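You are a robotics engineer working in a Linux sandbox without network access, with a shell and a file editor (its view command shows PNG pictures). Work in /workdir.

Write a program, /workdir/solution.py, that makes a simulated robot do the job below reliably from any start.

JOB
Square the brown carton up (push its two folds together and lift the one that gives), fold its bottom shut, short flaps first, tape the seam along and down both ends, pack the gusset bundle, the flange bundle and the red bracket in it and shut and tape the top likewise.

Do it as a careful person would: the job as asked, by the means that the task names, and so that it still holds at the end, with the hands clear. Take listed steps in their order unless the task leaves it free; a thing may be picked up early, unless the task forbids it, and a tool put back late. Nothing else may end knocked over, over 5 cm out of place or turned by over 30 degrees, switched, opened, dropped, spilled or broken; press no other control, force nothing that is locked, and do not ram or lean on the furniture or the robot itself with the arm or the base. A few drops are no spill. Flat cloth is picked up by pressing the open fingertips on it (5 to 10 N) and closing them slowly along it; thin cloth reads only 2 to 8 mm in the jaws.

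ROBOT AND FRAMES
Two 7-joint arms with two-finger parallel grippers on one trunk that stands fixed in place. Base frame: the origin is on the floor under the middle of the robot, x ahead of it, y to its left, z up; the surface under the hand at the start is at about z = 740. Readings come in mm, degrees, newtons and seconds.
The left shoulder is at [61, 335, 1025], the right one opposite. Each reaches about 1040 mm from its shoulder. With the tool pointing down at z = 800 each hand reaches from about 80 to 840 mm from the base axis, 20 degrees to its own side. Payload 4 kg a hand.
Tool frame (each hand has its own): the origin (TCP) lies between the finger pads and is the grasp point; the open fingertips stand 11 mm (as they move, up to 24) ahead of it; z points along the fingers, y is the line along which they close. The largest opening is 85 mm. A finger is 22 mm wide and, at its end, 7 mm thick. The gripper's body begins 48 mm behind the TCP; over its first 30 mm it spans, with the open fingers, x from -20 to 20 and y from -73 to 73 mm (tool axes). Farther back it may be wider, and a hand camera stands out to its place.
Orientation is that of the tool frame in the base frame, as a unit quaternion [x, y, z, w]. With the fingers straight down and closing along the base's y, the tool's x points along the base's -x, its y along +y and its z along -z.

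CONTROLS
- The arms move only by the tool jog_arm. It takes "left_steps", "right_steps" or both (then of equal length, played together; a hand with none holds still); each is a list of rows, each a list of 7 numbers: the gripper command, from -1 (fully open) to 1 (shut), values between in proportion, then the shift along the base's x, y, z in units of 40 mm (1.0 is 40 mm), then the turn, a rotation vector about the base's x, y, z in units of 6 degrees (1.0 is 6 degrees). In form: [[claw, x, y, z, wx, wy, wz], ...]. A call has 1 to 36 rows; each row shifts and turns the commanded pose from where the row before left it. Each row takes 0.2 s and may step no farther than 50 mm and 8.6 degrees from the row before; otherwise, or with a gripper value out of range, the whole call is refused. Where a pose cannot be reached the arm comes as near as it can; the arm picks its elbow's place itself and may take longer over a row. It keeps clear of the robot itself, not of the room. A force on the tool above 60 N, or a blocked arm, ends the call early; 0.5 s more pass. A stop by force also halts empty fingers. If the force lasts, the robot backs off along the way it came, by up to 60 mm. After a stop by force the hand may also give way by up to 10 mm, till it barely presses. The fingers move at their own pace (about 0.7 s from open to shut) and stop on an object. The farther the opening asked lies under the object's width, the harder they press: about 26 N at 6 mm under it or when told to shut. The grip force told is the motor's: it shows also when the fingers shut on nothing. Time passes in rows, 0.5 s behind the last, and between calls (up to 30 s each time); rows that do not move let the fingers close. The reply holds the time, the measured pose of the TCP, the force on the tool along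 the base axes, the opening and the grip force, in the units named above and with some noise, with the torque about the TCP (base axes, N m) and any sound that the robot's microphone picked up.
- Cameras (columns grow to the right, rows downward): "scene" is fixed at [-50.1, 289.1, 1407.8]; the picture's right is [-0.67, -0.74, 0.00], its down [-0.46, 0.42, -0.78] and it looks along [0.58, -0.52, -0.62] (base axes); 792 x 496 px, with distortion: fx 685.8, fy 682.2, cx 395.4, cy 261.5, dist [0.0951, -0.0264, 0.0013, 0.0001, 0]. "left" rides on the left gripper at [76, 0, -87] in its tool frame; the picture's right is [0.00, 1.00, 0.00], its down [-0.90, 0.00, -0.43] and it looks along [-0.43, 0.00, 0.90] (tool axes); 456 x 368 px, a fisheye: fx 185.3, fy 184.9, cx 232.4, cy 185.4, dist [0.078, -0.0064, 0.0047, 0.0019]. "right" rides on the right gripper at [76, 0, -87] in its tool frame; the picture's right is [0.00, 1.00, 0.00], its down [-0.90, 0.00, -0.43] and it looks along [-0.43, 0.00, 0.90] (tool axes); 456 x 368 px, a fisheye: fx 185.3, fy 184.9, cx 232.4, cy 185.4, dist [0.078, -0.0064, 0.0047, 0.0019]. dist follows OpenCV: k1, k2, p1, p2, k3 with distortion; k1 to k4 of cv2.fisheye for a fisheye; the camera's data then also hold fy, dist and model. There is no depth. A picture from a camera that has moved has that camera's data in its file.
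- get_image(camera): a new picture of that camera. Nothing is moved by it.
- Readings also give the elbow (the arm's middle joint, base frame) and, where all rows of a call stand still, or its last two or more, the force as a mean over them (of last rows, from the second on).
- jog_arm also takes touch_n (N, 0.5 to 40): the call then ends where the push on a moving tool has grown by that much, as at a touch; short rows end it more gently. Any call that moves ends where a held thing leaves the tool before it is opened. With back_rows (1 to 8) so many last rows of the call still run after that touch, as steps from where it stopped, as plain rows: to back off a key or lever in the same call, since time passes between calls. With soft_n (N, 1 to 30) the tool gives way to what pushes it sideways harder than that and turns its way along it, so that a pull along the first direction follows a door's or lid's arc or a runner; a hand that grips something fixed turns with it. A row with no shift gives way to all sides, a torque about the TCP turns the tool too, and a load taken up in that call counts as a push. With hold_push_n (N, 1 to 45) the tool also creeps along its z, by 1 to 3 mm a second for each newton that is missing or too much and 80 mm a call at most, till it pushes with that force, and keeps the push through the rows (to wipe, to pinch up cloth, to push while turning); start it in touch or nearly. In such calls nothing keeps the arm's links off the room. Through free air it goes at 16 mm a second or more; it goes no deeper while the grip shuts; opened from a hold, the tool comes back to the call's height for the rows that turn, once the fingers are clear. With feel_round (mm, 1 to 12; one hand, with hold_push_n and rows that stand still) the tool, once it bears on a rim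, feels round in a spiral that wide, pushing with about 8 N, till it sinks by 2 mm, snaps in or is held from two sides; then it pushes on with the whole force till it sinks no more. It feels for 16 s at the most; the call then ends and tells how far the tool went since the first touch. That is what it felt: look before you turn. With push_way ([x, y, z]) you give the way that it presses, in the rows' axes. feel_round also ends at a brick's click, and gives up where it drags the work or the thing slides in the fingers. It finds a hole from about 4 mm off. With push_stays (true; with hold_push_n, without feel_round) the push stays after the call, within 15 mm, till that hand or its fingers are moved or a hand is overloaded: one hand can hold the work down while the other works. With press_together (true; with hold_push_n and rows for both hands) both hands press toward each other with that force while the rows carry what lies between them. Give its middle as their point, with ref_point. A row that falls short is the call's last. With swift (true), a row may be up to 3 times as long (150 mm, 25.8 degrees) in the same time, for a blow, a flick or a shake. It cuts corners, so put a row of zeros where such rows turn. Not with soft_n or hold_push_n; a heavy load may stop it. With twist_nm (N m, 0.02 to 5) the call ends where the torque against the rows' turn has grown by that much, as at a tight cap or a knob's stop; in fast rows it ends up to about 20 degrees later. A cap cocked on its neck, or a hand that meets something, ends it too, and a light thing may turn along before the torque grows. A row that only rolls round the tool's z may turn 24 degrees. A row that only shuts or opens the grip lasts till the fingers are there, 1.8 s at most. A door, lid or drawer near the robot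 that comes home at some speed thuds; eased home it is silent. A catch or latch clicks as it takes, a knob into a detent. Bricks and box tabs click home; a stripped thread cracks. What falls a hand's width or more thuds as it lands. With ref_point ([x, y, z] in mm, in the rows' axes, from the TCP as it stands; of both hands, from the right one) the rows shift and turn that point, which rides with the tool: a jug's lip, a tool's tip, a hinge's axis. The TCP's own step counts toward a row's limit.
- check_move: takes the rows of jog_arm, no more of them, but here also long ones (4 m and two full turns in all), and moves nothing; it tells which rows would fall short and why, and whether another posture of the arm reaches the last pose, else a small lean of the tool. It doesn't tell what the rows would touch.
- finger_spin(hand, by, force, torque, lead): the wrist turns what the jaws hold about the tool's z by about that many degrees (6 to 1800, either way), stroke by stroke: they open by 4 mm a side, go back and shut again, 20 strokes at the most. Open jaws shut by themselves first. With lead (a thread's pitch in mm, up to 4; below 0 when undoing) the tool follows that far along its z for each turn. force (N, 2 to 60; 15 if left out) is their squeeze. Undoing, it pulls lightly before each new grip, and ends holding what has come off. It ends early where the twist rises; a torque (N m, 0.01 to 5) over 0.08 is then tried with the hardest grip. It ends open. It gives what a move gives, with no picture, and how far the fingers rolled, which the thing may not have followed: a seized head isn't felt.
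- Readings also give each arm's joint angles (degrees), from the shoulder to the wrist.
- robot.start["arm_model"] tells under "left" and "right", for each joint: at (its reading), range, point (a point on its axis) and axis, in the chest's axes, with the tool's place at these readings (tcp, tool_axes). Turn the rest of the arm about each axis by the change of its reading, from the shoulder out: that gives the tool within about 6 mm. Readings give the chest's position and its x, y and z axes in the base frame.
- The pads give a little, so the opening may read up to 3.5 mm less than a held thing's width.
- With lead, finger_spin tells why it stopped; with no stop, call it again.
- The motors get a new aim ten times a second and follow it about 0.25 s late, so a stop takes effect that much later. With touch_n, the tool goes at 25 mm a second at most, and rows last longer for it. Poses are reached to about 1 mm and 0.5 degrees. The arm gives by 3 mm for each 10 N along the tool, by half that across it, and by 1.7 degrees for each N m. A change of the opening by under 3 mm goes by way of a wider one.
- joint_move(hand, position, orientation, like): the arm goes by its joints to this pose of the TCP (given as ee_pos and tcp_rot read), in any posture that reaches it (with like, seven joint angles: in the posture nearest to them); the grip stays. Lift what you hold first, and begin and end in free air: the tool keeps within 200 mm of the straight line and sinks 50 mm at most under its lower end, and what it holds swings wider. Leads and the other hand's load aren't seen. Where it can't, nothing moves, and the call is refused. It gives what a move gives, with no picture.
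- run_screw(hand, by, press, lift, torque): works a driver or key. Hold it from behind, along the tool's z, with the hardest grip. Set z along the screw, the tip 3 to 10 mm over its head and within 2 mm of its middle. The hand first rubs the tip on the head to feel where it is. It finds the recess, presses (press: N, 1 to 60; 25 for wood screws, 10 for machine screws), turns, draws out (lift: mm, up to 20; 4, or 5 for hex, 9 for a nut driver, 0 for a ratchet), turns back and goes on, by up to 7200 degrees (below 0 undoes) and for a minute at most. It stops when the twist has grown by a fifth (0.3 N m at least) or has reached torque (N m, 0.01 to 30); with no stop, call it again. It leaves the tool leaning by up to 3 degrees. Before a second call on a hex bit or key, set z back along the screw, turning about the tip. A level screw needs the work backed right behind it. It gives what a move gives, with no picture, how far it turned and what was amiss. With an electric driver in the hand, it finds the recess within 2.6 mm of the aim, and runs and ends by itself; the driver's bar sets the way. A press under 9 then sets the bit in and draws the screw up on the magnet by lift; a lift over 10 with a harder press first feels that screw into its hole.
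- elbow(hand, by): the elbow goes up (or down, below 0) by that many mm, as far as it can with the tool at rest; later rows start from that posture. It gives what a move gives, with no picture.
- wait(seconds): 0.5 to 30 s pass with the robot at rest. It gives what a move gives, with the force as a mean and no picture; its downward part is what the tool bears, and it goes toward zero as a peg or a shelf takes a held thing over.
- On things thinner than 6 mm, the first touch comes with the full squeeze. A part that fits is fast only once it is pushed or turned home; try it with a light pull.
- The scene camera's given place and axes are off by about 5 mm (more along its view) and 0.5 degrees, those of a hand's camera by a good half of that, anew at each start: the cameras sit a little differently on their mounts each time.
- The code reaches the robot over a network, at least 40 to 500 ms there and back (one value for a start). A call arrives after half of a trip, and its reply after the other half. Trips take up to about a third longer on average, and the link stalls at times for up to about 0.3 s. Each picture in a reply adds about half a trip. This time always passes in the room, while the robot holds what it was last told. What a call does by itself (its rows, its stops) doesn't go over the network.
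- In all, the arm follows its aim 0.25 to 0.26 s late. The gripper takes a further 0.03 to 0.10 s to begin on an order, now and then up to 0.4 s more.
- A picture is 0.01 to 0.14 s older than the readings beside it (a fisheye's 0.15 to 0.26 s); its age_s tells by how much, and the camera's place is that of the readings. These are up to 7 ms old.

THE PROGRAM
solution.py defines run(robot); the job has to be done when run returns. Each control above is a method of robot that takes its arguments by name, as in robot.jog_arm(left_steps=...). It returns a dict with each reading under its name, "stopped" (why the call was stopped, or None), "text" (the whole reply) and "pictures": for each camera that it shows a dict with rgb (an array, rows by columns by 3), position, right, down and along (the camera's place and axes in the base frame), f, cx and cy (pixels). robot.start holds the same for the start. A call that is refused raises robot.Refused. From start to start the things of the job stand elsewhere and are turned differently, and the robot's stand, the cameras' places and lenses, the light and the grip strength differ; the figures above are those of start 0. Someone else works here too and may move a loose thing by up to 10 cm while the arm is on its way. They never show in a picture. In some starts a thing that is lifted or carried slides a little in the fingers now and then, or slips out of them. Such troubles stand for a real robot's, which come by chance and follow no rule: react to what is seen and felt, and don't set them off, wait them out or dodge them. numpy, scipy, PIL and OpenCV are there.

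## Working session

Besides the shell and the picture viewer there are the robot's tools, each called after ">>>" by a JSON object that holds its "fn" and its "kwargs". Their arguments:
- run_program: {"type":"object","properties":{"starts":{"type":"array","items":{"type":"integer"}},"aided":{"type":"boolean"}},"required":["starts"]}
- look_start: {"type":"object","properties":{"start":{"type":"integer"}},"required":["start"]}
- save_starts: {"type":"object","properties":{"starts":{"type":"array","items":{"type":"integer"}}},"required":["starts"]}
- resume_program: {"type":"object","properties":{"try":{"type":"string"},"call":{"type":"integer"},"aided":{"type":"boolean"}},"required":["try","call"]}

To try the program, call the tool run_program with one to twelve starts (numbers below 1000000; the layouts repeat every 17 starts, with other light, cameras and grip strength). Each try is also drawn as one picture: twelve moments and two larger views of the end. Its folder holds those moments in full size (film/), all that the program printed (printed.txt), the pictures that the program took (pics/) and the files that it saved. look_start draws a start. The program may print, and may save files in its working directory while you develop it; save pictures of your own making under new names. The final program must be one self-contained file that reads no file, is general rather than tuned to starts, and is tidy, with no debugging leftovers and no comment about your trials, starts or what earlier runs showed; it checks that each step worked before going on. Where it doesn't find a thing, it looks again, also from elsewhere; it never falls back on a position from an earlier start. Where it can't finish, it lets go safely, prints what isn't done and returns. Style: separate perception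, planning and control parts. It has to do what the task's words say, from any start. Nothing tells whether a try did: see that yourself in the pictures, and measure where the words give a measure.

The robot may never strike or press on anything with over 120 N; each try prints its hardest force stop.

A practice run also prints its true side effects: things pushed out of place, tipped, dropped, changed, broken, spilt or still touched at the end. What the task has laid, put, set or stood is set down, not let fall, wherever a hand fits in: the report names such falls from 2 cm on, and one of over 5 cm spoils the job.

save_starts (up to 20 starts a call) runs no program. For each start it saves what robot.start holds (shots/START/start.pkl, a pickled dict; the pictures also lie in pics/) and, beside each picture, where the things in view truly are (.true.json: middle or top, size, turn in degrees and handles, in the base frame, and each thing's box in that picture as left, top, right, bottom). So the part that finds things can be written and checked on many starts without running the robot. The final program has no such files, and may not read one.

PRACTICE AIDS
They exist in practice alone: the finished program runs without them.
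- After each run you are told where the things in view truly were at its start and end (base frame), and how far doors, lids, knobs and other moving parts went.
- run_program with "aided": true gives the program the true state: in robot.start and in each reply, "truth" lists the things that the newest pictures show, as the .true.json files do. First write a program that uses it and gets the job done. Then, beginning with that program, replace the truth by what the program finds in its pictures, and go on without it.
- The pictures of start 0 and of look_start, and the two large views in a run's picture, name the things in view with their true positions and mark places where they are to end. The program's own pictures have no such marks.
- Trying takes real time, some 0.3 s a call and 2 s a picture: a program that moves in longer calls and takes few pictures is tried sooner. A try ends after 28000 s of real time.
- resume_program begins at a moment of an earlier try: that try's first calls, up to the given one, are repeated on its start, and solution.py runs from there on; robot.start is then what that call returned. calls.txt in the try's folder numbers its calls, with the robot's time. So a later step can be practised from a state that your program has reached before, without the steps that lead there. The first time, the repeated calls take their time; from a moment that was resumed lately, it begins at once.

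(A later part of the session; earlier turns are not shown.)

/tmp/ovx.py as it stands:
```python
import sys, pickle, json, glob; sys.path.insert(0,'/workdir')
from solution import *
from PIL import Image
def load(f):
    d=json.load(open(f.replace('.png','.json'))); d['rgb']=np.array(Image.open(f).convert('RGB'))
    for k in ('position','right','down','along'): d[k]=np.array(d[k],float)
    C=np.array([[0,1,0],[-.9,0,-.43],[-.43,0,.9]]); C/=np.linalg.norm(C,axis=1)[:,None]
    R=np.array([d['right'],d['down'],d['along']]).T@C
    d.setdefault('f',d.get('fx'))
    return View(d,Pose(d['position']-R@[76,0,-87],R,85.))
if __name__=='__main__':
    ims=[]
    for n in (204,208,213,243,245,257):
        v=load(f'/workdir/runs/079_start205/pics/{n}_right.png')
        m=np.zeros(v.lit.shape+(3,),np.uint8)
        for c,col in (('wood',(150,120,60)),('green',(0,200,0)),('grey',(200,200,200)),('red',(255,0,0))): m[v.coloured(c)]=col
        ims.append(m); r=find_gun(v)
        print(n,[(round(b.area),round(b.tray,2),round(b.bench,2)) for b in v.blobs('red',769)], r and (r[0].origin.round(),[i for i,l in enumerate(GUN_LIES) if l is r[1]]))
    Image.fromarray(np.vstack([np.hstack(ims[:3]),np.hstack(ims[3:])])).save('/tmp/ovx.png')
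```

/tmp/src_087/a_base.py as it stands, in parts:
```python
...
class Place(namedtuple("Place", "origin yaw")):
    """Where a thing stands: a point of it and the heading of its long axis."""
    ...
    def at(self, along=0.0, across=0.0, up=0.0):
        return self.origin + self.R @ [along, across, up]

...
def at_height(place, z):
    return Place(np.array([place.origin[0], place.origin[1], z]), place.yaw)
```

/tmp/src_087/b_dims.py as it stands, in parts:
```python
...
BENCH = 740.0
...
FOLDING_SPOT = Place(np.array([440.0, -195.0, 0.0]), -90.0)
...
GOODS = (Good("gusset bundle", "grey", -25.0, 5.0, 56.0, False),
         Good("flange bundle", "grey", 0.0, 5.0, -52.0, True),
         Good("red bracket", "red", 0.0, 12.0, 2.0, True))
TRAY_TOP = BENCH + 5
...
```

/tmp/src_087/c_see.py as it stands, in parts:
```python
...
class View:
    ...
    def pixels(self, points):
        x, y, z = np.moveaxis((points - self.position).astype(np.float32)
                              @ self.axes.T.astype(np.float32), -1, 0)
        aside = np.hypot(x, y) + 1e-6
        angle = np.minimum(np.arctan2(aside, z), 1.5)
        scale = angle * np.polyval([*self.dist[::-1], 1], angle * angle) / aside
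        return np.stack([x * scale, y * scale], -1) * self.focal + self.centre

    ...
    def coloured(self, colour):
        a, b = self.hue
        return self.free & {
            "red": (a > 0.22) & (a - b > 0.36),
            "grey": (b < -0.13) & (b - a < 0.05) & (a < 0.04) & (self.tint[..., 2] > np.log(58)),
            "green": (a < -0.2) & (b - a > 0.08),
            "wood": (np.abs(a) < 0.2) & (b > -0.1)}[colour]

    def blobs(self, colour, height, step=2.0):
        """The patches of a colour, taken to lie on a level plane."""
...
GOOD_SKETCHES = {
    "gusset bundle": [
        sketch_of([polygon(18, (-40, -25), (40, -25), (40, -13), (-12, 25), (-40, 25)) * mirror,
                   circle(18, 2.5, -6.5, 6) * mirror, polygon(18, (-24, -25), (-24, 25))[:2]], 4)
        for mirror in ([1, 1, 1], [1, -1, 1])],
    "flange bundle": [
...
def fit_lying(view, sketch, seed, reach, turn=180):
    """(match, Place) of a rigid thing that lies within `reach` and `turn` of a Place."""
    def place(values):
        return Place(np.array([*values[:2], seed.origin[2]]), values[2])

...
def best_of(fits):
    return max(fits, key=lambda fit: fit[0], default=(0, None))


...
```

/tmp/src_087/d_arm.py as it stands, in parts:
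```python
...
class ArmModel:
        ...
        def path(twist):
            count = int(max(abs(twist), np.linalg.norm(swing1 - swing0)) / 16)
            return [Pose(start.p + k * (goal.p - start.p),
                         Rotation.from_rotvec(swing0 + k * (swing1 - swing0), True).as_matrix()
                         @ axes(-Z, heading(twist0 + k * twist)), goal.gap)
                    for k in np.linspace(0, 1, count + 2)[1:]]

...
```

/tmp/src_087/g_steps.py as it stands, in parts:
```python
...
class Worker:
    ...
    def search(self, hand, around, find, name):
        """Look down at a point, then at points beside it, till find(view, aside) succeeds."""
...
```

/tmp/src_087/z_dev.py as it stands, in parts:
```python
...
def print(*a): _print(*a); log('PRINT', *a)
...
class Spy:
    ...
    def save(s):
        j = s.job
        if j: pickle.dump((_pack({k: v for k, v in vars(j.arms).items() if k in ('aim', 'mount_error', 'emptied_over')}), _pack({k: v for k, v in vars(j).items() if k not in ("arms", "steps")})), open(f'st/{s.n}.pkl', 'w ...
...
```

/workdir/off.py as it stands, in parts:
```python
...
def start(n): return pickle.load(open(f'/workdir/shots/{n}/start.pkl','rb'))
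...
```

```bash
cd /workdir && grep -n "def find_good" -B40 -A90 src/c_see.py; grep -n "def blobs" -A40 src/c_see.py
```

```text
386-        if not doubtful or tape_contrasts(views, found[0]).max() > 0.1:
387-            fits.append((score, found))
388-            if score > 0.81:
389-                break
390-    return sure_of(fits, 0.75)
391-
392-
393-def fit_gun(view, seeds, lies, reach, turn):
394-    """(match, (Place, Lie)) of the tape gun for each of these lies near each of these places."""
395-    fits = [(fit_lying(view, lie.sketch, seed, reach, turn), lie)
396-            for seed, lie in product(seeds, lies)]
397-    return [(score, (place, lie)) for (score, place), lie in fits]
398-
399-
400-def find_gun(view):
401-    """The tape gun's place and lie, found from its red hub or else from its red handle."""
402-    hubs = [at_height(blob.place, BENCH + GUN_HEIGHT) for blob in view.blobs("red", BENCH + 53)
403-            if blob.area > 2800]
404-    handles = [blob.place.turned(turn).moved(90) for blob in view.blobs("red", BENCH + GUN_HEIGHT)
405-               if blob.area > 1200 and blob.tray < 0.5 for turn in (0, 180)]
406-    return (sure_of(fit_gun(view, hubs, [FACE_UP], 45, 180), 0.9)
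407-            or sure_of(fit_gun(view, handles, GUN_LIES, 36, 30), 0.87))
408-
409-
410-def find_gun_again(view, place):
411-    return sure_of(fit_gun(view, [place], GUN_LIES, 18, 8), 0.75)
412-
413-
414-def find_hold(view):
415-    """How the hand that took the picture holds the gun."""
416-    def draw(values):
417-        hold = gun_hold(*values)
418-        R = view.hand.R @ hold.R.T
419-        return posed(GUN_SKETCH, view.hand.p - R @ hold.p, R)
420-
421-    fits = [refine([view], draw, [slant, along, 3], [10] * 3)
422-            for slant in range(12, 60, 5) for along in (-76, -66, -56, -46)]
423-    return sure_of([(match([view], draw(values)), gun_hold(*values)) for values in fits], 0.8)
424-
425-
426:def find_good(good, view, carton, dropped_at=None):
427-    """Where a good lies outside the carton. One that was dropped may not lie on its broad side."""
428-    others = [other for other in GOODS if other.colour == good.colour and other != good]
429-    fits, toppled = [], []
430-    for blob in view.blobs(good.colour, TRAY_TOP + 18):
431-        if blob.area < 900 or blob.tray + blob.bench < 0.6 or within(carton, blob.place.origin):
432-            continue
433-        seed = at_height(blob.place, TRAY_TOP if blob.tray > blob.bench else BENCH)
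434-        own, *rivals = [best_of(fit_lying(view, sketch, seed, 24)
435-                                for sketch in GOOD_SKETCHES[each.name]) for each in [good, *others]]
436-        rival = best_of(rivals)[0]
437-        if own[0] > rival:
438-            fits.append(own)
439-        if dropped_at is not None and rival < 0.88 and blob.area < 5500:
440-            nearness = 1 - np.linalg.norm(seed.origin - dropped_at) / 200
441-            toppled.append((nearness, seed.moved(-good.grip_along)))
442-    return sure_of(fits, 0.87) or sure_of(toppled, 0)
443-
444-
445-def within(carton, point):
446-    return bool(np.all(np.abs(carton.local(point)[:2]) < [HALF_LENGTH, HALF_WIDTH]))
447-
448-
449-def area_packed(colour, view, carton):
450-    """How much of a colour is seen inside the open carton."""
451-    return sum(blob.area for blob in view.blobs(colour, carton.origin[2] + FLOOR + 18)
452-               if within(carton, blob.place.origin))
453-
454-
455-def tape_contrasts(views, carton):
456-    """How much the seam's line differs in hue from the card beside it, at points along it."""
457-    stations = ([((along, 0, TOP), Z) for along in np.linspace(-100, 100, 11)]
458-                + [((end * HALF_LENGTH, 0, TOP - down), end * carton.along)
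459-                   for end in (-1, 1) for down in (12, 24, 36)])
460-    across = np.outer([-10, -7, 7, 10, -50, -42, 42, 50], carton.across)
461-    contrasts = np.zeros(len(stations))
462-    for view, (i, (point, normal)) in product(views, enumerate(stations)):
463-        pixels = view.pixels(carton.at(*point) + across)
464-        facing = unit(view.position - carton.at(*point)) @ normal
465-        if facing > 0.25 and view.at(view.free | view.between_fingers, pixels).all():
466-            a, b = (np.diff(view.at(hue, pixels).reshape(2, -1).mean(1))[0] for hue in view.hue)
467-            contrasts[i] = max(contrasts[i], -a + abs(b) / 3)
468-    return contrasts
469-
470-
87:    def blobs(self, colour, height, step=2.0):
88-        """The patches of a colour, taken to lie on a level plane."""
89-        offsets = np.arange(-440, 440, step)
90-        plane = np.stack(np.broadcast_arrays(self.position[0] + offsets,
91-                                             self.position[1] + offsets[:, None], height), -1)
92-        pixels = self.pixels(plane)
93-        patches = cv2.morphologyEx(self.at(self.coloured(colour), pixels).astype(np.uint8),
94-                                   cv2.MORPH_OPEN, np.ones((2, 2)))
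95-        grounds = [self.at(self.coloured(ground), pixels) for ground in ("green", "wood")]
96-        for outline in cv2.findContours(patches, cv2.RETR_LIST, cv2.CHAIN_APPROX_NONE)[0]:
97-            area = -cv2.contourArea(outline, True) * step ** 2
98-            if 300 < area < 12000:
99-                middle, (length, width), yaw = cv2.minAreaRect(outline)
100-                around = np.zeros_like(patches)
101-                cv2.ellipse(around, (middle, (length + 16, width + 16), yaw), 1, 4)
102-                tray, bench = (ground[around > 0].mean() for ground in grounds)
103-                yield Blob(Place(plane[0, 0] + [middle[0] * step, middle[1] * step, 0],
104-                                 yaw + 90 * (width > length)), area, tray, bench)
105-
106-    def at(self, image, pixels, *layer):
107-        """The image's values at the nearest pixels; beyond its border, zero."""
108-        u, v = np.moveaxis(np.rint(pixels).astype(int), -1, 0)
109-        rows, columns = self.lit.shape
110-        inside = (u >= 0) & (u < columns) & (v >= 0) & (v < rows)
111-        return image[(*layer, v * inside, u * inside)] * inside
112-
113-    def lines(self, points, steps):
114-        """For short edges in space: pixels, unit normals, bins of direction, lengths in pixels."""
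115-        pixels = self.pixels(points)
116-        du, dv = np.moveaxis(self.pixels(points + steps / 4) - pixels, -1, 0) * 4
117-        length = np.hypot(du, dv) + 1e-6
118-        bins = np.rint(np.arctan2(du, -dv) * BINS / np.pi).astype(int) % BINS
119-        return pixels, np.stack([-dv, du], -1) / length[..., None], bins, length
120-
121-    def sees(self, sketch):
122-        """Which of a sketch's edge points are hidden neither by the fingers nor by its boards."""
123-        seen = self.at(self.free, self.pixels(sketch.points))
124-        rays = sketch.points - self.position
125-        margin = 1 - 7 / np.linalg.norm(rays, axis=1)
126-        for corner, a, b in sketch.boards:
127-            inverse = np.linalg.inv(np.column_stack([a, b, np.cross(a, b)]))
```

```bash
cd /workdir && cat runs/087_start220/printed.txt | head -40; ls runs/087_start220/pics | grep png | tr '\n' ' '; sed -n 1,86p src/c_see.py; sed -n 127,260p src/c_see.py
```

```text
Trying to pack the gusset bundle: the gusset bundle does not stay where it was seen.
Not yet done: pack the gusset bundle.
numpy/_core/fromnumeric.py:3860: RuntimeWarning: Mean of empty slice.
  return _methods._mean(a, axis=axis, dtype=dtype,
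numpy/_core/_methods.py:144: RuntimeWarning: invalid value encountered in divide
  ret = ret.dtype.type(ret / rcount)
Trying to pack the flange bundle: the flange bundle does not stay where it was seen.
Not yet done: pack the flange bundle.
Trying to pack the flange bundle: the flange bundle does not stay where it was seen.
Not yet done: pack the flange bundle.
Trying to pack the flange bundle: the flange bundle does not stay where it was seen.
Not yet done: pack the flange bundle.
Trying to pack the flange bundle: the flange bundle does not stay where it was seen.
Not yet done: pack the flange bundle.
Trying to pack the flange bundle: the flange bundle does not stay where it was seen.
Not yet done: pack the flange bundle.
Trying to pack the flange bundle: the flange bundle does not stay where it was seen.
Not yet done: pack the flange bundle.
Trying to pack the flange bundle: the flange bundle does not stay where it was seen.
Not yet done: pack the flange bundle.
Not done: pack the flange bundle, pack the red bracket, fold the short top flaps, fold the long top flaps, tape the top, put the tape gun back after the top.
000_left.png 000_right.png 000_scene.png 004_right.png 008_left.png 009_right.png 026_right.png 033_left.png 034_right.png 050_right.png 054_left.png 055_right.png 067_right.png 069_left.png 070_right.png 081_right.png 085_left.png 086_right.png 099_right.png 104_right.png 111_right.png 114_left.png 123_right.png 170_right.png 178_right.png 182_right.png 183_right.png 188_left.png 189_right.png 191_left.png 192_right.png 196_left.png 197_right.png 210_left.png 211_right.png 224_right.png 228_left.png 232_left.png 235_left.png 238_left.png 241_left.png 245_left.png 248_left.png 249_left.png 251_left.png 254_left.png 261_left.png 270_left.png 271_left.png 273_left.png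 277_left.png 280_left.png 283_left.png 286_left.png 289_left.png 293_left.png 294_left.png 296_left.png 299_left.png 302_left.png 305_left.png 308_left.png 312_left.png 315_left.png 316_left.png 318_left.png 321_left.png 324_left.png 327_left.png 331_left.png 334_left.png 337_left.png 338_left.png 340_left.png 343_left.png 346_left.png 350_left.png 353_left.png 356_left.png 359_left.png 360_left.png 362_left.png 365_left.png 368_left.png 372_left.png 375_left.png 378_left.png 381_left.png 382_left.png 384_left.png 387_left.png 390_left.png 394_left.png 397_left.png 400_left.png 403_left.png 404_left.png 406_left.png 409_left.png 412_left.png 415_left.png 419_left.png 422_left.png 425_left.png 426_left.png # =============================================================================================
# Perception: pictures
# =============================================================================================
BINS = 8                # directions in which edges are looked for
TAPE_CONTRAST = 0.035   # the least by which tape is redder than card, even in a glare

# tray, bench: the shares of these in what surrounds a patch of colour.
Blob = namedtuple("Blob", "place area tray bench")


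def edge_filters(angle):
    """A pair of filters that answer to steps and to thin lines with their normal at `angle`."""
    v, u = np.mgrid[-5:6, -5:6]
    n, t = (u * cos(angle) + v * sin(angle)) / 1.15, (v * cos(angle) - u * sin(angle)) / 2.2
    bell = np.exp(-(n * n + t * t) / 2)
    step, line = n * bell, (n * n - (n * n * bell).sum() / bell.sum()) * bell
    return 2 * step / np.abs(step).sum(), 1.7 * line / np.abs(line).sum()


class View:
    """A picture of a hand's fisheye camera: where points fall in it, its colours and its edges."""

    def __init__(self, picture, hand, mount_error=np.zeros(3)):
        self.position = picture["position"] + hand.R @ mount_error
        self.axes = np.array([picture[axis] for axis in ("right", "down", "along")], float)
        self.focal = np.array([picture["f"], picture["fy"]])
        self.centre = np.array([picture["cx"], picture["cy"]])
        self.dist, self.hand = np.array(picture["dist"], float), hand
        r, g, b = np.log(np.asarray(picture["rgb"], np.float32) + 12).transpose(2, 0, 1)
        self.tint = np.dstack([r - g, g - b, g])
        self.lit = ndimage.binary_erosion(ndimage.binary_fill_holes(np.exp(g) > 22), iterations=4)
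        self.free = self.lit & ~self.behind_fingers()

    def pixels(self, points):
        x, y, z = np.moveaxis((points - self.position).astype(np.float32)
                              @ self.axes.T.astype(np.float32), -1, 0)
        aside = np.hypot(x, y) + 1e-6
        angle = np.minimum(np.arctan2(aside, z), 1.5)
        scale = angle * np.polyval([*self.dist[::-1], 1], angle * angle) / aside
        return np.stack([x * scale, y * scale], -1) * self.focal + self.centre

    def behind_fingers(self):
        reach = 24 - 13 * (self.hand.gap / FULL_GAP) ** 2
        tips = [[FINGER_HALF, side * (self.hand.gap / 2 + 9), reach] for side in (-1, 1)]
        (left, row), (right, _) = self.pixels(self.hand.p + tips @ self.hand.R.T)
        v, u = np.indices(self.lit.shape)
        return v > row - 10 + 0.9 * np.maximum(0, np.maximum(left - 8 - u, u - right - 8))

    @cached_property
    def between_fingers(self):
        tips = [[-FINGER_HALF, side * (self.hand.gap / 2 - 4), 11] for side in (-1, 1)]
        (left, row), (right, _) = self.pixels(self.hand.p + tips @ self.hand.R.T)
        v, u = np.indices(self.lit.shape)
        return (left < u) & (u < right) & (v < row + 35)

    @cached_property
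    def edges(self):
        """How strong an edge of each direction is at each pixel."""
        tint = self.tint * np.float32([2.5, 2.5, 1])
        energy = np.array([np.sqrt(sum(np.square(cv2.filter2D(tint, -1, kernel)).sum(2)
                                       for kernel in edge_filters(180 * i / BINS)))
                           for i in range(BINS)])
        return np.maximum(energy - np.roll(energy, BINS // 2, 0), 0)

    @cached_property
    def near_edges(self):
        """How sure it is that an edge of each direction lies within a few pixels."""
        disc = cv2.getStructuringElement(cv2.MORPH_ELLIPSE, (5, 5))
        return np.array([cv2.GaussianBlur(cv2.dilate(sureness(edges) * self.free, disc), (0, 0), 1)
                         for edges in self.edges])

    @cached_property
    def hue(self):
        """How much redder than green, and greener than blue, each pixel is than the bench."""
        a, b, light = cv2.GaussianBlur(self.tint, (0, 0), 0.8).transpose(2, 0, 1)
        wood = self.free & (a > 0.02) & (b > 0.12) & (a + b < 0.75) & (light > np.log(100))
        return a - np.median(a[wood]), b - np.median(b[wood])

    def coloured(self, colour):
        a, b = self.hue
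        return self.free & {
            "red": (a > 0.22) & (a - b > 0.36),
            "grey": (b < -0.13) & (b - a < 0.05) & (a < 0.04) & (self.tint[..., 2] > np.log(58)),
            "green": (a < -0.2) & (b - a > 0.08),
            "wood": (np.abs(a) < 0.2) & (b > -0.1)}[colour]

            inverse = np.linalg.inv(np.column_stack([a, b, np.cross(a, b)]))
            start, way = inverse @ (self.position - corner), rays @ inverse.T
            k = -start[2] / (way[:, 2] + 1e-12)
            hit = start[:2] + k[:, None] * way[:, :2]
            seen &= ~((k > 0) & (k < margin) & (np.abs(hit - 0.5) < 0.495).all(1))
        return seen


def sureness(strength):
    return strength ** 2 / (strength ** 2 + 0.03 ** 2)


# =============================================================================================
# Perception: sketches of the things, and how they are fitted to pictures
# =============================================================================================
# points, steps: middles and spans of short pieces of edge; boards: (corner, side, side) each.
Sketch = namedtuple("Sketch", "points steps boards", defaults=[()])
# A way for the gun to lie: its frame's pose from a Place GUN_HEIGHT over the bench, and its looks.
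Lie = namedtuple("Lie", "p R sketch")


def sketch_of(lines, spacing, weights=None, boards=()):
    """A sketch of lines, each given by its corners."""
    points, steps = [], []
    for line, weight in zip(lines, weights or [1] * len(lines)):
        for a, b in zip(line, line[1:]):
            count = max(1, int(np.linalg.norm(b - a) / spacing + 0.87))
            points.append(a + np.outer(np.arange(count) + 0.5, b - a) / count)
            steps.append(np.tile(weight * (b - a) / count, (count, 1)))
    return Sketch(np.vstack(points), np.vstack(steps), boards)


def posed(sketch, p, R):
    return Sketch(p + sketch.points @ R.T, sketch.steps @ R.T)


def polygon(z, *corners):
    return np.array([(x, y, z) for x, y in corners + corners[:1]], float)


def circle(z, x, y, radius):
    angles = np.linspace(0, 360, int(radius / 2) + 9)[1:]
    return polygon(z, *zip(x + radius * cos(angles), y + radius * sin(angles)))


def roll_rim(z, first, last, radius=ROLL_RADIUS):
    angles = np.linspace(first, last, int((last - first) / 10) + 1)
    return polygon(z, *(ROLL_MIDDLE + radius * np.transpose([cos(angles), sin(angles)])))[:-1]


def edge_on_sketch(up):
    """The gun on its edge, with this sign of its y upward."""
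    handle = polygon(HANDLE_Y + 10.8 * up, (-38, -9.5), (-154, -9.5), (-154, 9.5), (-38, 9.5))
    roller = polygon(ROLLER[1], (129.5, -25), (153.5, -25), (153.5, 25), (129.5, 25))
    plate = PLATE[1:4] if up > 0 else PLATE[4:]
    return sketch_of([handle[:4, [0, 2, 1]], roller[:4, [0, 2, 1]], plate,
                      *[roll_rim(z, 90 * up - 70, 90 * up + 70) for z in (-24, 24)]], 6)


def lie_of(sketch, height, pitch, roll):
    R = rot(Y, pitch) @ rot(X, roll)
    return Lie(height * Z, R, posed(sketch, height * Z, R))


HANDLE = polygon(0, (-38, -28.3), (-154, -28.3), (-154, -6.7), (-38, -6.7))[:4]
PLATE = polygon(-28, (-38, -28.5), (-38, 25), (69, 24), (154, -46), (147, -54))
GUN_SKETCH = sketch_of([roll_rim(24, 0, 360, 37.2), roll_rim(24, 0, 360),
                        circle(26, 142.4, -50, 12),
                        polygon(9.5, (-154, -28.3), (-21, -28.3), (-21, -6.7), (-154, -6.7))], 6)
FACE_UP = lie_of(GUN_SKETCH, 0, 0, 0)
FACE_DOWN = lie_of(sketch_of([PLATE, HANDLE - 9.5 * Z, roll_rim(-24, 15, 140, 37.2),
                              roll_rim(-24, 10, 155)], 6), -2, -3.7, 180)
GUN_LIES = (FACE_UP, FACE_DOWN,
            lie_of(edge_on_sketch(1), 16.6, -6.5, 90),      # on its roller
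            lie_of(edge_on_sketch(-1), 20.7, -21.3, -90),   # on its roll
            lie_of(edge_on_sketch(-1), 12, -35, -90))       # and with its handle off the bench

# Each good as it may lie on its broad side; the gusset bundle looks different when upside down.
GOOD_SKETCHES = {
    "gusset bundle": [
        sketch_of([polygon(18, (-40, -25), (40, -25), (40, -13), (-12, 25), (-40, 25)) * mirror,
                   circle(18, 2.5, -6.5, 6) * mirror, polygon(18, (-24, -25), (-24, 25))[:2]], 4)
        for mirror in ([1, 1, 1], [1, -1, 1])],
    "flange bundle": [
        sketch_of([polygon(24, *[(side * x, side * y) for side in (1, -1) for x, y in (
            (10, -22), (37, -9), (42, -4), (42, 4), (37, 9), (10, 22), (0, 24))]),
                   circle(24, 0, 0, 16), circle(24, 32.5, 0, 4.5), circle(24, -32.5, 0, 4.5)], 4)],
    "red bracket": [
        sketch_of([np.array([(-40, y, 6), (-14, y, 36), (14, y, 36), (40, y, 6)])
                   for y in (-23, 23)]
                  + [np.array([(x, -24, 4), (x, 24, 4)]) for x in (-40, 40)]
                  + [circle(4, x, 0, 4.3) for x in (-24, 24)], 4)]}


def fingers_sketch(hand):
    """The inner faces of the wide open finger pads, and the light strips along their sides."""
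    face = [(-9.1, 42.6, -25.2), (-9.1, 42.6, 10.1), (10.4, 42.6, 10.1)]
    strip = [(10.4, y, z) for y, z in ((45, 10.1), (50.6, 10.1), (50.6, -25.2), (45, -25.2))]
    return sketch_of([hand.p + (np.array(line) * [1, side, 1]) @ hand.R.T
                      for line in (face, strip + strip[:1]) for side in (-1, 1)], 2)


def carton_sketch(place, shape):
    """The outlines of the outer faces of all walls and flaps; a crease counts as it is bent."""
    lying = shape.stance == LYING
    sideways, upward = (Z, -place.across) if lying else (place.across, Z)
    long, short = LENGTH * place.along, WIDTH * (place.along * cos(shape.shear)
                                                 + sideways * sin(shape.shear))
    first = place.at(-LENGTH / 2, 0, BOARD) if lying else place.origin - (long + short) / 2
    corners = first + np.array([0 * long, long, long + short, short, 0 * long])
    lines, weights, boards = [], [], []
    for i, (a, b) in enumerate(zip(corners, corners[1:])):
        run = unit(b - a)
        out = np.cross(run, upward)
        hinge, angle = (SHORT_HINGE, shape.short) if i % 2 else (LONG_HINGE, shape.long)
        ends = [corner + BOARD * out for corner in (a, b)]
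        boards.append((a + BOARD / 2 * out - hinge * upward, b - a, 2 * hinge * upward))
        for side, fold, shut in ((upward, angle, shape.shut),
                                 (-upward, 0, shape.stance == UPRIGHT)):
            fold = 90 if shut else fold
            root = a + BOARD / 2 * out + hinge * side + SLOT / 2 * run
            width, height = b - a - SLOT * run, FLAP * (side * cos(fold) - out * sin(fold))
            boards.append((root, width, height))
            face = root + BOARD / 2 * (out * cos(fold) + side * sin(fold))
            edges = [[end, end + hinge * side] for end in ends]
            if not shut or i % 2 == 0:
                edges += [[face, face + height], [face + width, face + width + height]]
            if not shut:
                edges.append([face + height, face + height + width])
            lines += [[end + hinge * side for end in ends], *edges]
            weights += [np.interp(fold, [10, 40], [0.2, 1])] + [1] * len(edges)
    return sketch_of(lines, 7, weights, boards)
```

```bash
cd /workdir && grep -n "def search" -B3 -A40 src/g_steps.py; sed -n 455,490p src/g_steps.py; grep -n "def way_to_pack" -B25 -A40 src/e_paths.py; grep -n "GOOD" src/b_dims.py src/c_see.py
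```

```text
18-        self.arms = Arms(robot)
19-        self.carton, self.shape = at_height(FOLDING_SPOT, LYING), None
20-
21:    def search(self, hand, around, find, name):
22-        """Look down at a point, then at points beside it, till find(view, aside) succeeds."""
23-        for aside in SEARCH_PATTERN:
24-            pose = looking(self.arms.model[hand], around + aside)
25-            self.arms.prepare({OTHER[hand]: [parked(OTHER[hand], pose.p)], hand: [pose]})
26-            found = find(self.arms.view(hand), aside)
27-            if found:
28-                return found
29-        raise Trouble(f"the {name} is not to be seen")
30-
31-    def look_for_carton(self, *shapes, hand="right"):
32-        """Find the carton in one of these shapes, the likeliest first."""
33-        def find(view, aside):
34-            guess = Place(self.carton.origin + aside / 2, self.carton.yaw)
35-            return find_carton([view], guess, shapes, 90 if aside.any() else 30)
36-
37-        self.carton, self.shape = self.search(hand, self.carton.origin, find, "carton")
38-        return self.shape
39-
40-    def carton_stayed(self, *hands):
41-        """Look at the carton from where the hands are: is it about where it was thought to be?"""
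42-        before = self.carton
43-        found = find_carton([self.arms.view(hand) for hand in hands], before, [self.shape])
44-        if not found:
45-            self.look_for_carton(self.shape, hand="left" if self.arms.holds("right") else "right")
46-            return False
47-        self.carton, self.shape = found[0], self.shape._replace(shear=found[1].shear)
48-        return self.carton.agrees(before, 15, 6)
49-
50-    def reach_carton(self, plan, spot=None):
51-        """Bring the hands to the first of the steps plan(), once the carton is seen to stay."""
52-        for _ in range(3):
53-            if spot:
54-                self.slide_to(spot)
55-            self.arms.prepare(in_turn(plan()))
56-            if self.carton_stayed(*plan()[0]):
57-                self.arms.go(plan()[0])
58-                return plan()[1:]
59-        raise Trouble("the carton does not stay where it was seen")
60-
61-    def clamp(self, beside, tight):

class Packing(Worker):
    """Taking the goods and setting them in the carton."""

    def __init__(self, robot):
        super().__init__(robot)
        self.filled = {good.colour: 0.0 for good in GOODS}      # areas seen in the carton
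        self.dropped = {}                                       # where a good left the hand

    def pack(self, good):
        self.slide_to(FOLDING_SPOT)
        place, side = self.take_good(good)

        def in_carton(up):
            return in_slot(good, self.carton, side, up)

        try:
            for _ in range(3):
                self.arms.go({"left": in_carton(200)})
                if self.carton_stayed("left"):
                    break
        except Trouble:
            self.set_down(good, partial(on_good, good, place))
            raise
        self.set_down(good, in_carton)

    def is_packed(self, good):
        self.look_for_carton(Shape(UPRIGHT), hand="left")
        area = area_packed(good.colour, self.arms.view("left"), self.carton)
        if area < self.filled[good.colour] + 600:
            return False
        self.filled[good.colour] = area
        return True

    def take_good(self, good):
        arms, model = self.arms, self.arms.model["left"]
311-    return skimming(place, gun_rolling(carton, *BESIDE_CARTON[:2]), hold)
312-
313-
314-def hand_for_roll(carton, roll, hold):
315-    """The hand's aim for a roll, deeper by what the arm gives under its push."""
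316-    hand = hand_on_gun(gun_rolling(carton, roll.point, roll.pitch), hold)
317-    return shifted(hand, -roller_give(hand, carton.at(*roll.point), carton.R @ roll.push))
318-
319-
320-# ---- goods
321-def on_good(good, place, up=0.0, gap=None):
322-    return Pose(place.at(good.grip_along, 0, good.grip_up + 22.5 + up), axes(-Z, place.along), gap)
323-
324-
325-def in_slot(good, carton, side, up=0.0):
326-    """The hand that holds a good `up` over its slot, its camera on that side of the carton.
327-
328-    It leans away from the nearer end wall and, higher up, keeps to the carton's middle.
329-    """
330-    lean = good.slot / 3 * np.interp(up, [95, 200], [1, 0])
331-    R = rot(carton.across, -lean) @ axes(-Z, side * carton.across)
332-    along = good.slot * np.interp(up, [22, 95, 200], [1, 0.5, 0])
333-    return Pose(carton.at(along, -20 * side, FLOOR + good.grip_up + 22.5 + up), R)
334-
335-
336:def way_to_pack(model, good, place, carton):
337-    """Of the ways round to take a good and to set it in, the one that leaves the arm most room."""
338-    places = [place, place.turned(180)][:1 + good.symmetric]
339-    ways = []
340-    for place, side in product(places, (1, -1)):
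341-        taking = [on_good(good, place, 100, 72), on_good(good, place), on_good(good, place, 50),
342-                  model.raised(on_good(good, place), CARRY_HEIGHT)]
343-        setting = [in_slot(good, carton, side, up) for up in (200, 95, 0)]
344-        q, room = model.best_posture(taking[::-1])
345-        room = min(room, model.ease(q, [taking[-1], *model.flight(q, taking[-1], setting[0]),
346-                                        *setting]))
347-        ways.append((min(room, 12) + side, place, side,
348-                     [*taking, *model.flight(q, taking[-1], setting[0]), *setting]))
349-    return max(ways, key=lambda way: way[0])[1:]
350-
351-
src/b_dims.py:34:GUN_SIDE, GOODS_SIDE = np.array([470.0, -550.0, BENCH]), np.array([500.0, 130.0, BENCH])
src/b_dims.py:48:GOODS = (Good("gusset bundle", "grey", -25.0, 5.0, 56.0, False),
src/c_see.py:205:GOOD_SKETCHES = {
src/c_see.py:428:    others = [other for other in GOODS if other.colour == good.colour and other != good]
src/c_see.py:435:                                for sketch in GOOD_SKETCHES[each.name]) for each in [good, *others]]
```

```bash
cd /workdir && sed -n 260,372p src/c_see.py; cat > /tmp/g220.py <<'E'
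import sys; sys.path.insert(0,'/tmp')
from ovx import *
import json
cart=Place(np.array([FOLDING_SPOT[0],FOLDING_SPOT[1],BENCH]),0) if not hasattr(FOLDING_SPOT,'origin') else FOLDING_SPOT
ims=[]
for n in (228,232,235,238,241,245,248,249,251,254,273,277,280,283,286,289,293):
    v=load(f'/workdir/runs/087_start220/pics/{n}_left.png')
    print(n,v.position.round(),v.hand.p.round())
    for blob in v.blobs('grey',TRAY_TOP+18):
        if blob.area<900: continue
        seed = at_height(blob.place, TRAY_TOP if blob.tray > blob.bench else BENCH)
        r=[best_of(fit_lying(v, s, seed, 24) for s in GOOD_SKETCHES[g.name]) for g in GOODS[:2]]
        print('   ',blob.place.origin.round(),round(blob.area),round(blob.tray,2),round(blob.bench,2),[(round(float(s),3),p.origin.round(),round(p.yaw)) for s,p in r])
    m=np.zeros(v.lit.shape+(3,),np.uint8)
    for c,col in (('wood',(150,120,60)),('green',(0,200,0)),('grey',(200,200,200)),('red',(255,0,0))): m[v.coloured(c)]=col
    if n in (228,232,273,277): ims.append(np.vstack([m,np.array(Image.open(f'/workdir/runs/087_start220/pics/{n}_left.png').convert('RGB'))]))
Image.fromarray(np.hstack(ims)).save('/tmp/ovx.png')
E
python3 /tmp/g220.py
```

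```text
def match(views, sketch):
    """How surely the sketch's visible edges lie on edges of the pictures, from 0 to 1."""
    support = total = 0.0
    for view in views:
        seen = view.sees(sketch)
        pixels, normals, bins, lengths = view.lines(sketch.points[seen], sketch.steps[seen])
        strength = [view.at(view.edges, pixels + k * normals, bins) for k in (-1, 0, 1)]
        support += lengths @ sureness(np.max(strength, 0))
        total += lengths.sum()
    return support / max(total, 60)


def scan(views, sketch, place, reach, turn, step):
    """The best few places for a sketch, within `reach` and `turn` of where it is drawn."""
    offsets = np.arange(-(reach // step), reach // step + 1) * step
    shifts = np.array([(x, y, 0) for x in offsets for y in offsets], np.float32)
    size = np.linalg.norm((sketch.points - place.origin)[:, :2], axis=1).max()
    turns = np.linspace(-turn, turn, 2 * int(np.radians(turn) * size / step / 1.5 + 1) + 1)
    scores = np.zeros((len(turns), len(shifts)))
    for view in views:
        seen = np.flatnonzero(view.sees(sketch) | (not sketch.boards))
        seen = seen[::len(seen) // 110 + 1]
        weights = view.lines(sketch.points[seen], sketch.steps[seen])[3]
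        for score, angle in zip(scores, turns):
            R = rot(Z, angle).T
            points = (sketch.points[seen] - place.origin) @ R + place.origin + shifts[:, None]
            pixels, _, bins, _ = view.lines(points, sketch.steps[seen] @ R)
            score += view.at(view.near_edges, pixels, bins) @ weights / max(weights.sum(), 1)
    peaks = scores.reshape(len(turns), len(offsets), -1)
    peaks = (peaks * (peaks == ndimage.maximum_filter(peaks, 3))).ravel()
    return [Place(place.origin + shifts[best % len(shifts)], place.yaw + turns[best // len(shifts)])
            for best in np.argsort(-peaks)[:4]]


def refine(views, draw, values, spreads):
    """The values, each known to its spread, for which draw(values) lies on the pictures' edges."""
    first = values = np.array(values, float)
    for reach in (7, 5, 4, 3, 2, 2):
        sketch = draw(values)
        nudged = [draw(values + 0.1 * nudge).points for nudge in np.eye(len(values))]
        rows, misses = [np.diag(1 / np.array(spreads))], [(first - values) / spreads]
        for view in views:
            seen = view.sees(sketch)
            pixels, normals, bins, lengths = view.lines(sketch.points[seen], sketch.steps[seen])
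            miss, sure = nearest_edges(view, pixels, normals, bins, reach)
            weights = np.sqrt(sure * lengths / 10 / (1 + (2 * miss / reach) ** 2))
            slopes = [10 * ((view.pixels(points[seen]) - pixels) * normals).sum(1)
                      for points in nudged]
            rows.append(np.transpose(slopes) * weights[:, None])
            misses.append(miss * weights)
        values = values + np.linalg.lstsq(np.vstack(rows), np.hstack(misses), rcond=None)[0]
    return values


def nearest_edges(view, pixels, normals, bins, reach):
    """How far along its normal each pixel's nearest clear edge lies, and how sure that is."""
    offsets = np.arange(-reach - 0.5, reach + 0.6, 0.5)
    u, v = np.moveaxis(pixels[:, None] + offsets[:, None] * normals[:, None], -1, 0)
    strength = ndimage.map_coordinates(view.edges, [bins[:, None] + 0 * u, v, u], order=1)
    middle, offsets = strength[:, 1:-1], offsets[1:-1]
    sure = sureness(middle) * ((middle >= strength[:, :-2]) & (middle >= strength[:, 2:]))
    best = np.argmax(sure * middle ** 0.25 * np.exp(-(offsets / reach) ** 2), 1)
    return offsets[best], sure[np.arange(len(best)), best]


def mount_error(picture, hand):
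    """How far a hand's camera sits from its given place, told by where it sees the fingers."""
    view = View(picture, hand)
    view.free = view.lit

    def draw(error):
        return fingers_sketch(shifted(hand, -hand.R @ error))

    errors = [refine([view], draw, guess, [10] * 3) for guess in product((-5, 0, 5), repeat=3)]
    error = max(errors, key=lambda error: match([view], draw(error)))
    return error if match([view], draw(error)) > 0.8 else np.zeros(3)


def fit_lying(view, sketch, seed, reach, turn=180):
    """(match, Place) of a rigid thing that lies within `reach` and `turn` of a Place."""
    def place(values):
        return Place(np.array([*values[:2], seed.origin[2]]), values[2])

    def draw(values):
        return posed(sketch, place(values).origin, place(values).R)

    starts = scan([view], posed(sketch, seed.origin, seed.R), seed, reach, turn, reach / 6)
    fits = [refine([view], draw, [*start.origin[:2], start.yaw], [20] * 3) for start in starts]
    return best_of((match([view], draw(values)), place(values)) for values in fits)


def best_of(fits):
    return max(fits, key=lambda fit: fit[0], default=(0, None))


def sure_of(fits, least):
    score, found = best_of(fits)
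    return found if score > least else None


# =============================================================================================
# Perception: finding the things
# =============================================================================================
def fit_carton(views, guess, shape, turn):
    """(match, (Place, Shape)) of the carton, in about this shape and near the guess."""
    def read(values):
        return (Place(np.array([*values[:2], shape.stance]), values[2]),
                Shape(shape.stance, *values[3:], shape.shut))

    place = at_height(guess, shape.stance)
    flap_spread = 0.1 if shape.stance == LYING else 8
    spreads = [20, 20, 10, 3 if shape.shear > 8 else 0.01, flap_spread, flap_spread]
228 [ 528.  117. 1161.] [ 459.  149. 1074.]
    [684. 193. 763.] 2738 0.99 0.0 [(0.948, array([684., 192., 745.]), 90), (0.766, array([680., 186., 745.]), 56)]
    [592. 194. 763.] 2636 1.0 0.0 [(0.791, array([588., 190., 745.]), 245), (0.994, array([589., 191., 745.]), 90)]
    [647. -98. 763.] 9168 0.0 0.54 [(0.612, array([657., -76., 740.]), 246), (0.512, array([662., -69., 740.]), -92)]
    [ 238. -160.  763.] 2540 0.0 0.5 [(0.664, array([ 210., -155.,  740.]), 158), (0.661, array([ 209., -136.,  740.]), 249)]
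232 [682. 243. 957.] [682. 168. 870.]
235 [ 528.  118. 1161.] [ 460.  149. 1074.]
    [684. 194. 763.] 2750 0.99 0.0 [(0.986, array([684., 193., 745.]), 90), (0.764, array([680., 186., 745.]), 236)]
    [591. 194. 763.] 2614 1.0 0.0 [(0.774, array([588., 191., 745.]), 244), (0.993, array([589., 192., 745.]), 270)]
    [648. -97. 763.] 9424 0.0 0.54 [(0.62, array([657., -75., 740.]), 246), (0.53, array([662., -68., 740.]), -90)]
    [ 237. -160.  763.] 2694 0.0 0.51 [(0.68, array([ 213., -143.,  740.]), -23), (0.606, array([ 210., -160.,  740.]), 251)]
238 [682. 246. 957.] [683. 170. 870.]
    [584. 184. 763.] 1922 0.93 0.0 [(0.784, array([579., 187., 745.]), 245), (0.998, array([584., 194., 745.]), 90)]
241 [ 529.  117. 1161.] [ 460.  149. 1074.]
    [684. 192. 763.] 2750 0.99 0.0 [(0.962, array([683., 191., 745.]), 91), (0.766, array([680., 186., 745.]), 56)]
    [592. 195. 763.] 2654 1.0 0.0 [(0.808, array([588., 191., 745.]), 244), (0.993, array([589., 192., 745.]), -90)]
    [648. -98. 763.] 9266 0.0 0.53 [(0.621, array([657., -76., 740.]), 246), (0.513, array([662., -69., 740.]), 89)]
    [ 238. -160.  763.] 2486 0.0 0.51 [(0.691, array([ 212., -141.,  740.]), -28), (0.612, array([ 211., -153.,  740.]), 251)]
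245 [682. 244. 959.] [682. 168. 872.]
248 [ 440. -195. 1161.] [ 396. -133. 1074.]
    [592. 197. 763.] 2378 0.98 0.01 [(0.811, array([593., 193., 745.]), 294), (0.939, array([588., 190., 745.]), 87)]
    [690. 185. 763.] 2776 0.82 0.16 [(0.927, array([684., 195., 745.]), 88), (0.761, array([692., 193., 745.]), 225)]
249 [ 440. -195. 1161.] [ 396. -133. 1074.]
    [593. 196. 763.] 2364 0.96 0.01 [(0.79, array([584., 186., 745.]), 247), (0.937, array([588., 190., 745.]), 269)]
    [683. 186. 763.] 2756 0.94 0.03 [(0.918, array([684., 194., 745.]), 88), (0.765, array([698., 186., 745.]), 96)]
251 [ 525.  118. 1162.] [ 456.  150. 1075.]
    [685. 193. 763.] 2740 0.99 0.0 [(0.967, array([684., 191., 745.]), 90), (0.762, array([680., 185., 745.]), 56)]
    [592. 194. 763.] 2634 1.0 0.0 [(0.812, array([588., 191., 745.]), 244), (0.995, array([589., 192., 745.]), 270)]
    [645. -95. 763.] 8074 0.0 0.55 [(0.606, array([655., -70., 740.]), 229), (0.528, array([660., -65., 740.]), 87)]
    [ 238. -160.  763.] 2864 0.0 0.51 [(0.633, array([ 215., -133.,  740.]), -30), (0.594, array([ 209., -142.,  740.]), 72)]
254 [682. 245. 959.] [682. 169. 872.]
    [682. 205. 763.] 1236 0.8 0.0 [(0.993, array([679., 194., 745.]), 90), (0.632, array([683., 189., 745.]), 231)]
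    [584. 195. 763.] 2350 0.99 0.0 [(0.776, array([592., 194., 745.]), 46), (0.998, array([584., 194., 745.]), 90)]
273 [ 527.  118. 1162.] [ 459.  149. 1074.]
    [592. 194. 763.] 2666 1.0 0.0 [(0.81, array([588., 190., 745.]), 245), (0.994, array([588., 192., 745.]), -89)]
    [648. -98. 763.] 9594 0.0 0.54 [(0.619, array([657., -76., 740.]), 246), (0.507, array([661., -72., 740.]), 83)]
    [ 444. -254.  763.] 3416 0.0 0.97 [(0.962, array([ 443., -262.,  740.]), 360), (0.847, array([ 437., -259.,  740.]), 139)]
    [ 237. -159.  763.] 2636 0.0 0.5 [(0.691, array([ 212., -159.,  740.]), -25), (0.631, array([ 209., -134.,  740.]), 252)]
277 [587. 267. 958.] [588. 191. 871.]
280 [ 528.  117. 1162.] [ 460.  149. 1074.]
    [592. 195. 763.] 2694 0.99 0.01 [(0.798, array([588., 191., 745.]), 244), (0.994, array([589., 192., 745.]), 90)]
    [648. -98. 763.] 9622 0.0 0.54 [(0.622, array([657., -76., 740.]), 246), (0.539, array([662., -68., 740.]), 89)]
    [ 444. -254.  763.] 3486 0.0 0.97 [(0.962, array([ 442., -260.,  740.]), 362), (0.833, array([ 454., -262.,  740.]), 141)]
    [ 238. -160.  763.] 2750 0.0 0.5 [(0.703, array([ 213., -149.,  740.]), -24), (0.598, array([ 209., -138.,  740.]), 73)]
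283 [590. 268. 960.] [590. 192. 873.]
286 [ 528.  117. 1162.] [ 460.  149. 1074.]
    [591. 195. 763.] 2664 0.99 0.01 [(0.773, array([586., 186., 745.]), 245), (0.995, array([589., 192., 745.]), 271)]
    [648. -97. 763.] 9638 0.0 0.54 [(0.621, array([657., -75., 740.]), 246), (0.531, array([662., -67., 740.]), 91)]
    [ 444. -254.  763.] 3584 0.0 0.98 [(0.961, array([ 443., -260.,  740.]), 358), (0.849, array([ 453., -262.,  740.]), 140)]
    [ 237. -160.  763.] 3032 0.0 0.5 [(0.677, array([ 212., -144.,  740.]), -24), (0.624, array([ 210., -147.,  740.]), 251)]
289 [590. 115. 958.] [589. 191. 871.]
293 [ 440. -196. 1161.] [ 395. -134. 1074.]
    [591. 196. 763.] 2316 1.0 0.0 [(0.822, array([583., 184., 745.]), 244), (0.945, array([588., 189., 745.]), -92)]
    [ 445. -254.  763.] 3102 0.0 0.98 [(0.959, array([ 442., -257.,  740.]), 361), (0.777, array([ 438., -256.,  740.]), 151)]
numpy/_core/fromnumeric.py:3860: RuntimeWarning: Mean of empty slice.
  return _methods._mean(a, axis=axis, dtype=dtype,
numpy/_core/_methods.py:144: RuntimeWarning: invalid value encountered in divide
  ret = ret.dtype.type(ret / rcount)
```

View /tmp/ovx.png

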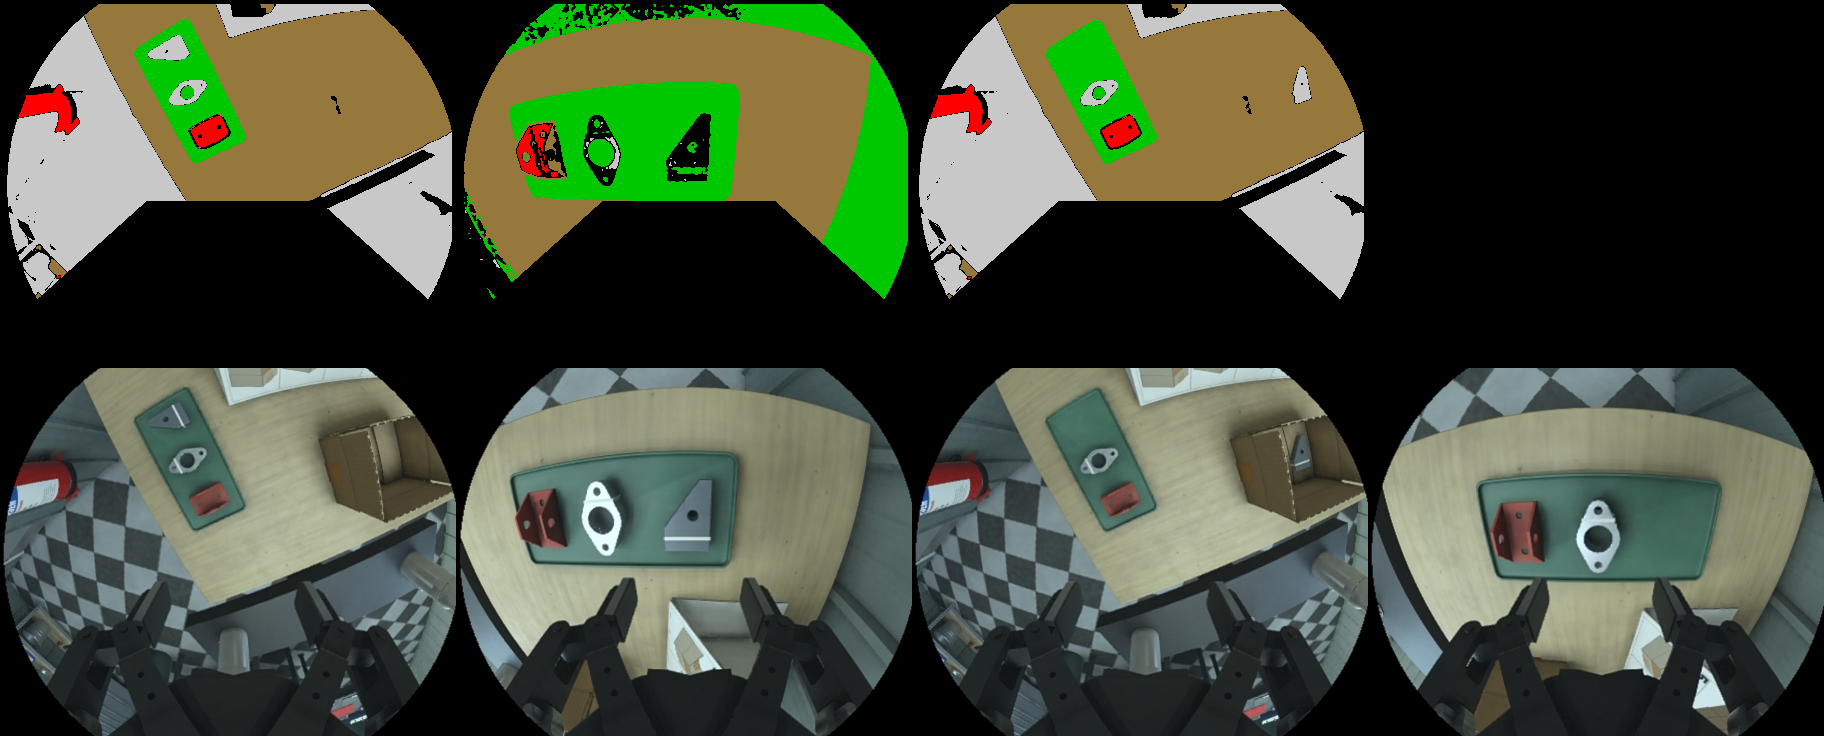

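```bash
cd /workdir && ls shots | wc -l; ls shots | tr '\n' ' '; ls runs | wc -l; cat > /tmp/cast.py <<'E'
import sys; sys.path.insert(0,'/tmp')
from ovx import *
import glob,re,os
seen={}
for f in sorted(glob.glob('/workdir/shots/*/pics/000_*.png')+glob.glob('/workdir/runs/*/pics/000_*.png')):
    if 'scene' in f: continue
    m=re.search(r'start(\d+)|shots/(\d+)',f); n=int(m.group(1) or m.group(2)); cam='left' if 'left' in f else 'right'
    if (n,cam) in seen: continue
    try: v=load(f)
    except Exception as e: continue
    a,b,l=cv2.GaussianBlur(v.tint,(0,0),0.8).transpose(2,0,1)
    g=np.array([(x,y,BENCH) for x in np.arange(350,750,8.) for y in np.arange(-600,250,8.)])
    px=v.pixels(g); ok=v.at(v.free,px)
    L=v.at(l,px)[ok]; A=v.at(a,px)[ok]; B=v.at(b,px)[ok]
    k=(L>np.percentile(L,50))&(L<np.percentile(L,90))
    seen[n,cam]=(np.median(A[k]),np.median(B[k]),np.exp(np.median(L[k]))-12)
r=np.array(list(seen.values())); print(len(r))
for i,nm in enumerate('abL'): print(nm,np.percentile(r[:,i],[0,1,5,25,50,75,95,99,100]).round(3))
print('a+b',np.percentile(r[:,0]+r[:,1],[0,1,5,25,50,75,95,99,100]).round(3))
for i in range(3):
    print(sorted([(round(float(v[i]),3),k) for k,v in seen.items()])[:6])
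E
python3 /tmp/cast.py
```

```text
37
0 1 10 11 12 13 14 15 16 17 18 19 2 20 21 22 23 24 25 26 27 28 29 3 30 31 32 33 34 35 36 4 5 6 7 8 9 194
274
a [-0.011  0.064  0.096  0.119  0.143  0.162  0.189  0.216  0.251]
b [0.192 0.208 0.225 0.254 0.277 0.301 0.326 0.342 0.375]
L [104.966 115.394 126.643 140.089 154.519 165.475 188.482 205.543 233.277]
a+b [0.181 0.305 0.332 0.378 0.418 0.459 0.513 0.548 0.575]
[(-0.011, (220, 'left')), (0.056, (42, 'right')), (0.061, (204, 'right')), (0.064, (3, 'left')), (0.068, (93, 'right')), (0.076, (8, 'left'))]
[(0.192, (220, 'left')), (0.2, (117, 'right')), (0.208, (98, 'left')), (0.209, (130, 'left')), (0.211, (117, 'left')), (0.215, (37, 'right'))]
[(104.966, (58, 'left')), (107.05, (15, 'left')), (112.548, (52, 'right')), (116.447, (26, 'right')), (119.299, (100, 'right')), (119.521, (122, 'right'))]
```

```bash
cd /workdir && grep -n "\.hue\|coloured(\|\.tint" src/*.py
```

```text
src/c_see.py:30:        self.tint = np.dstack([r - g, g - b, g])
src/c_see.py:59:        tint = self.tint * np.float32([2.5, 2.5, 1])
src/c_see.py:75:        a, b, light = cv2.GaussianBlur(self.tint, (0, 0), 0.8).transpose(2, 0, 1)
src/c_see.py:79:    def coloured(self, colour):
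src/c_see.py:80:        a, b = self.hue
src/c_see.py:83:            "grey": (b < -0.13) & (b - a < 0.05) & (a < 0.04) & (self.tint[..., 2] > np.log(58)),
src/c_see.py:93:        patches = cv2.morphologyEx(self.at(self.coloured(colour), pixels).astype(np.uint8),
src/c_see.py:95:        grounds = [self.at(self.coloured(ground), pixels) for ground in ("green", "wood")]
src/c_see.py:466:            a, b = (np.diff(view.at(hue, pixels).reshape(2, -1).mean(1))[0] for hue in view.hue)
```

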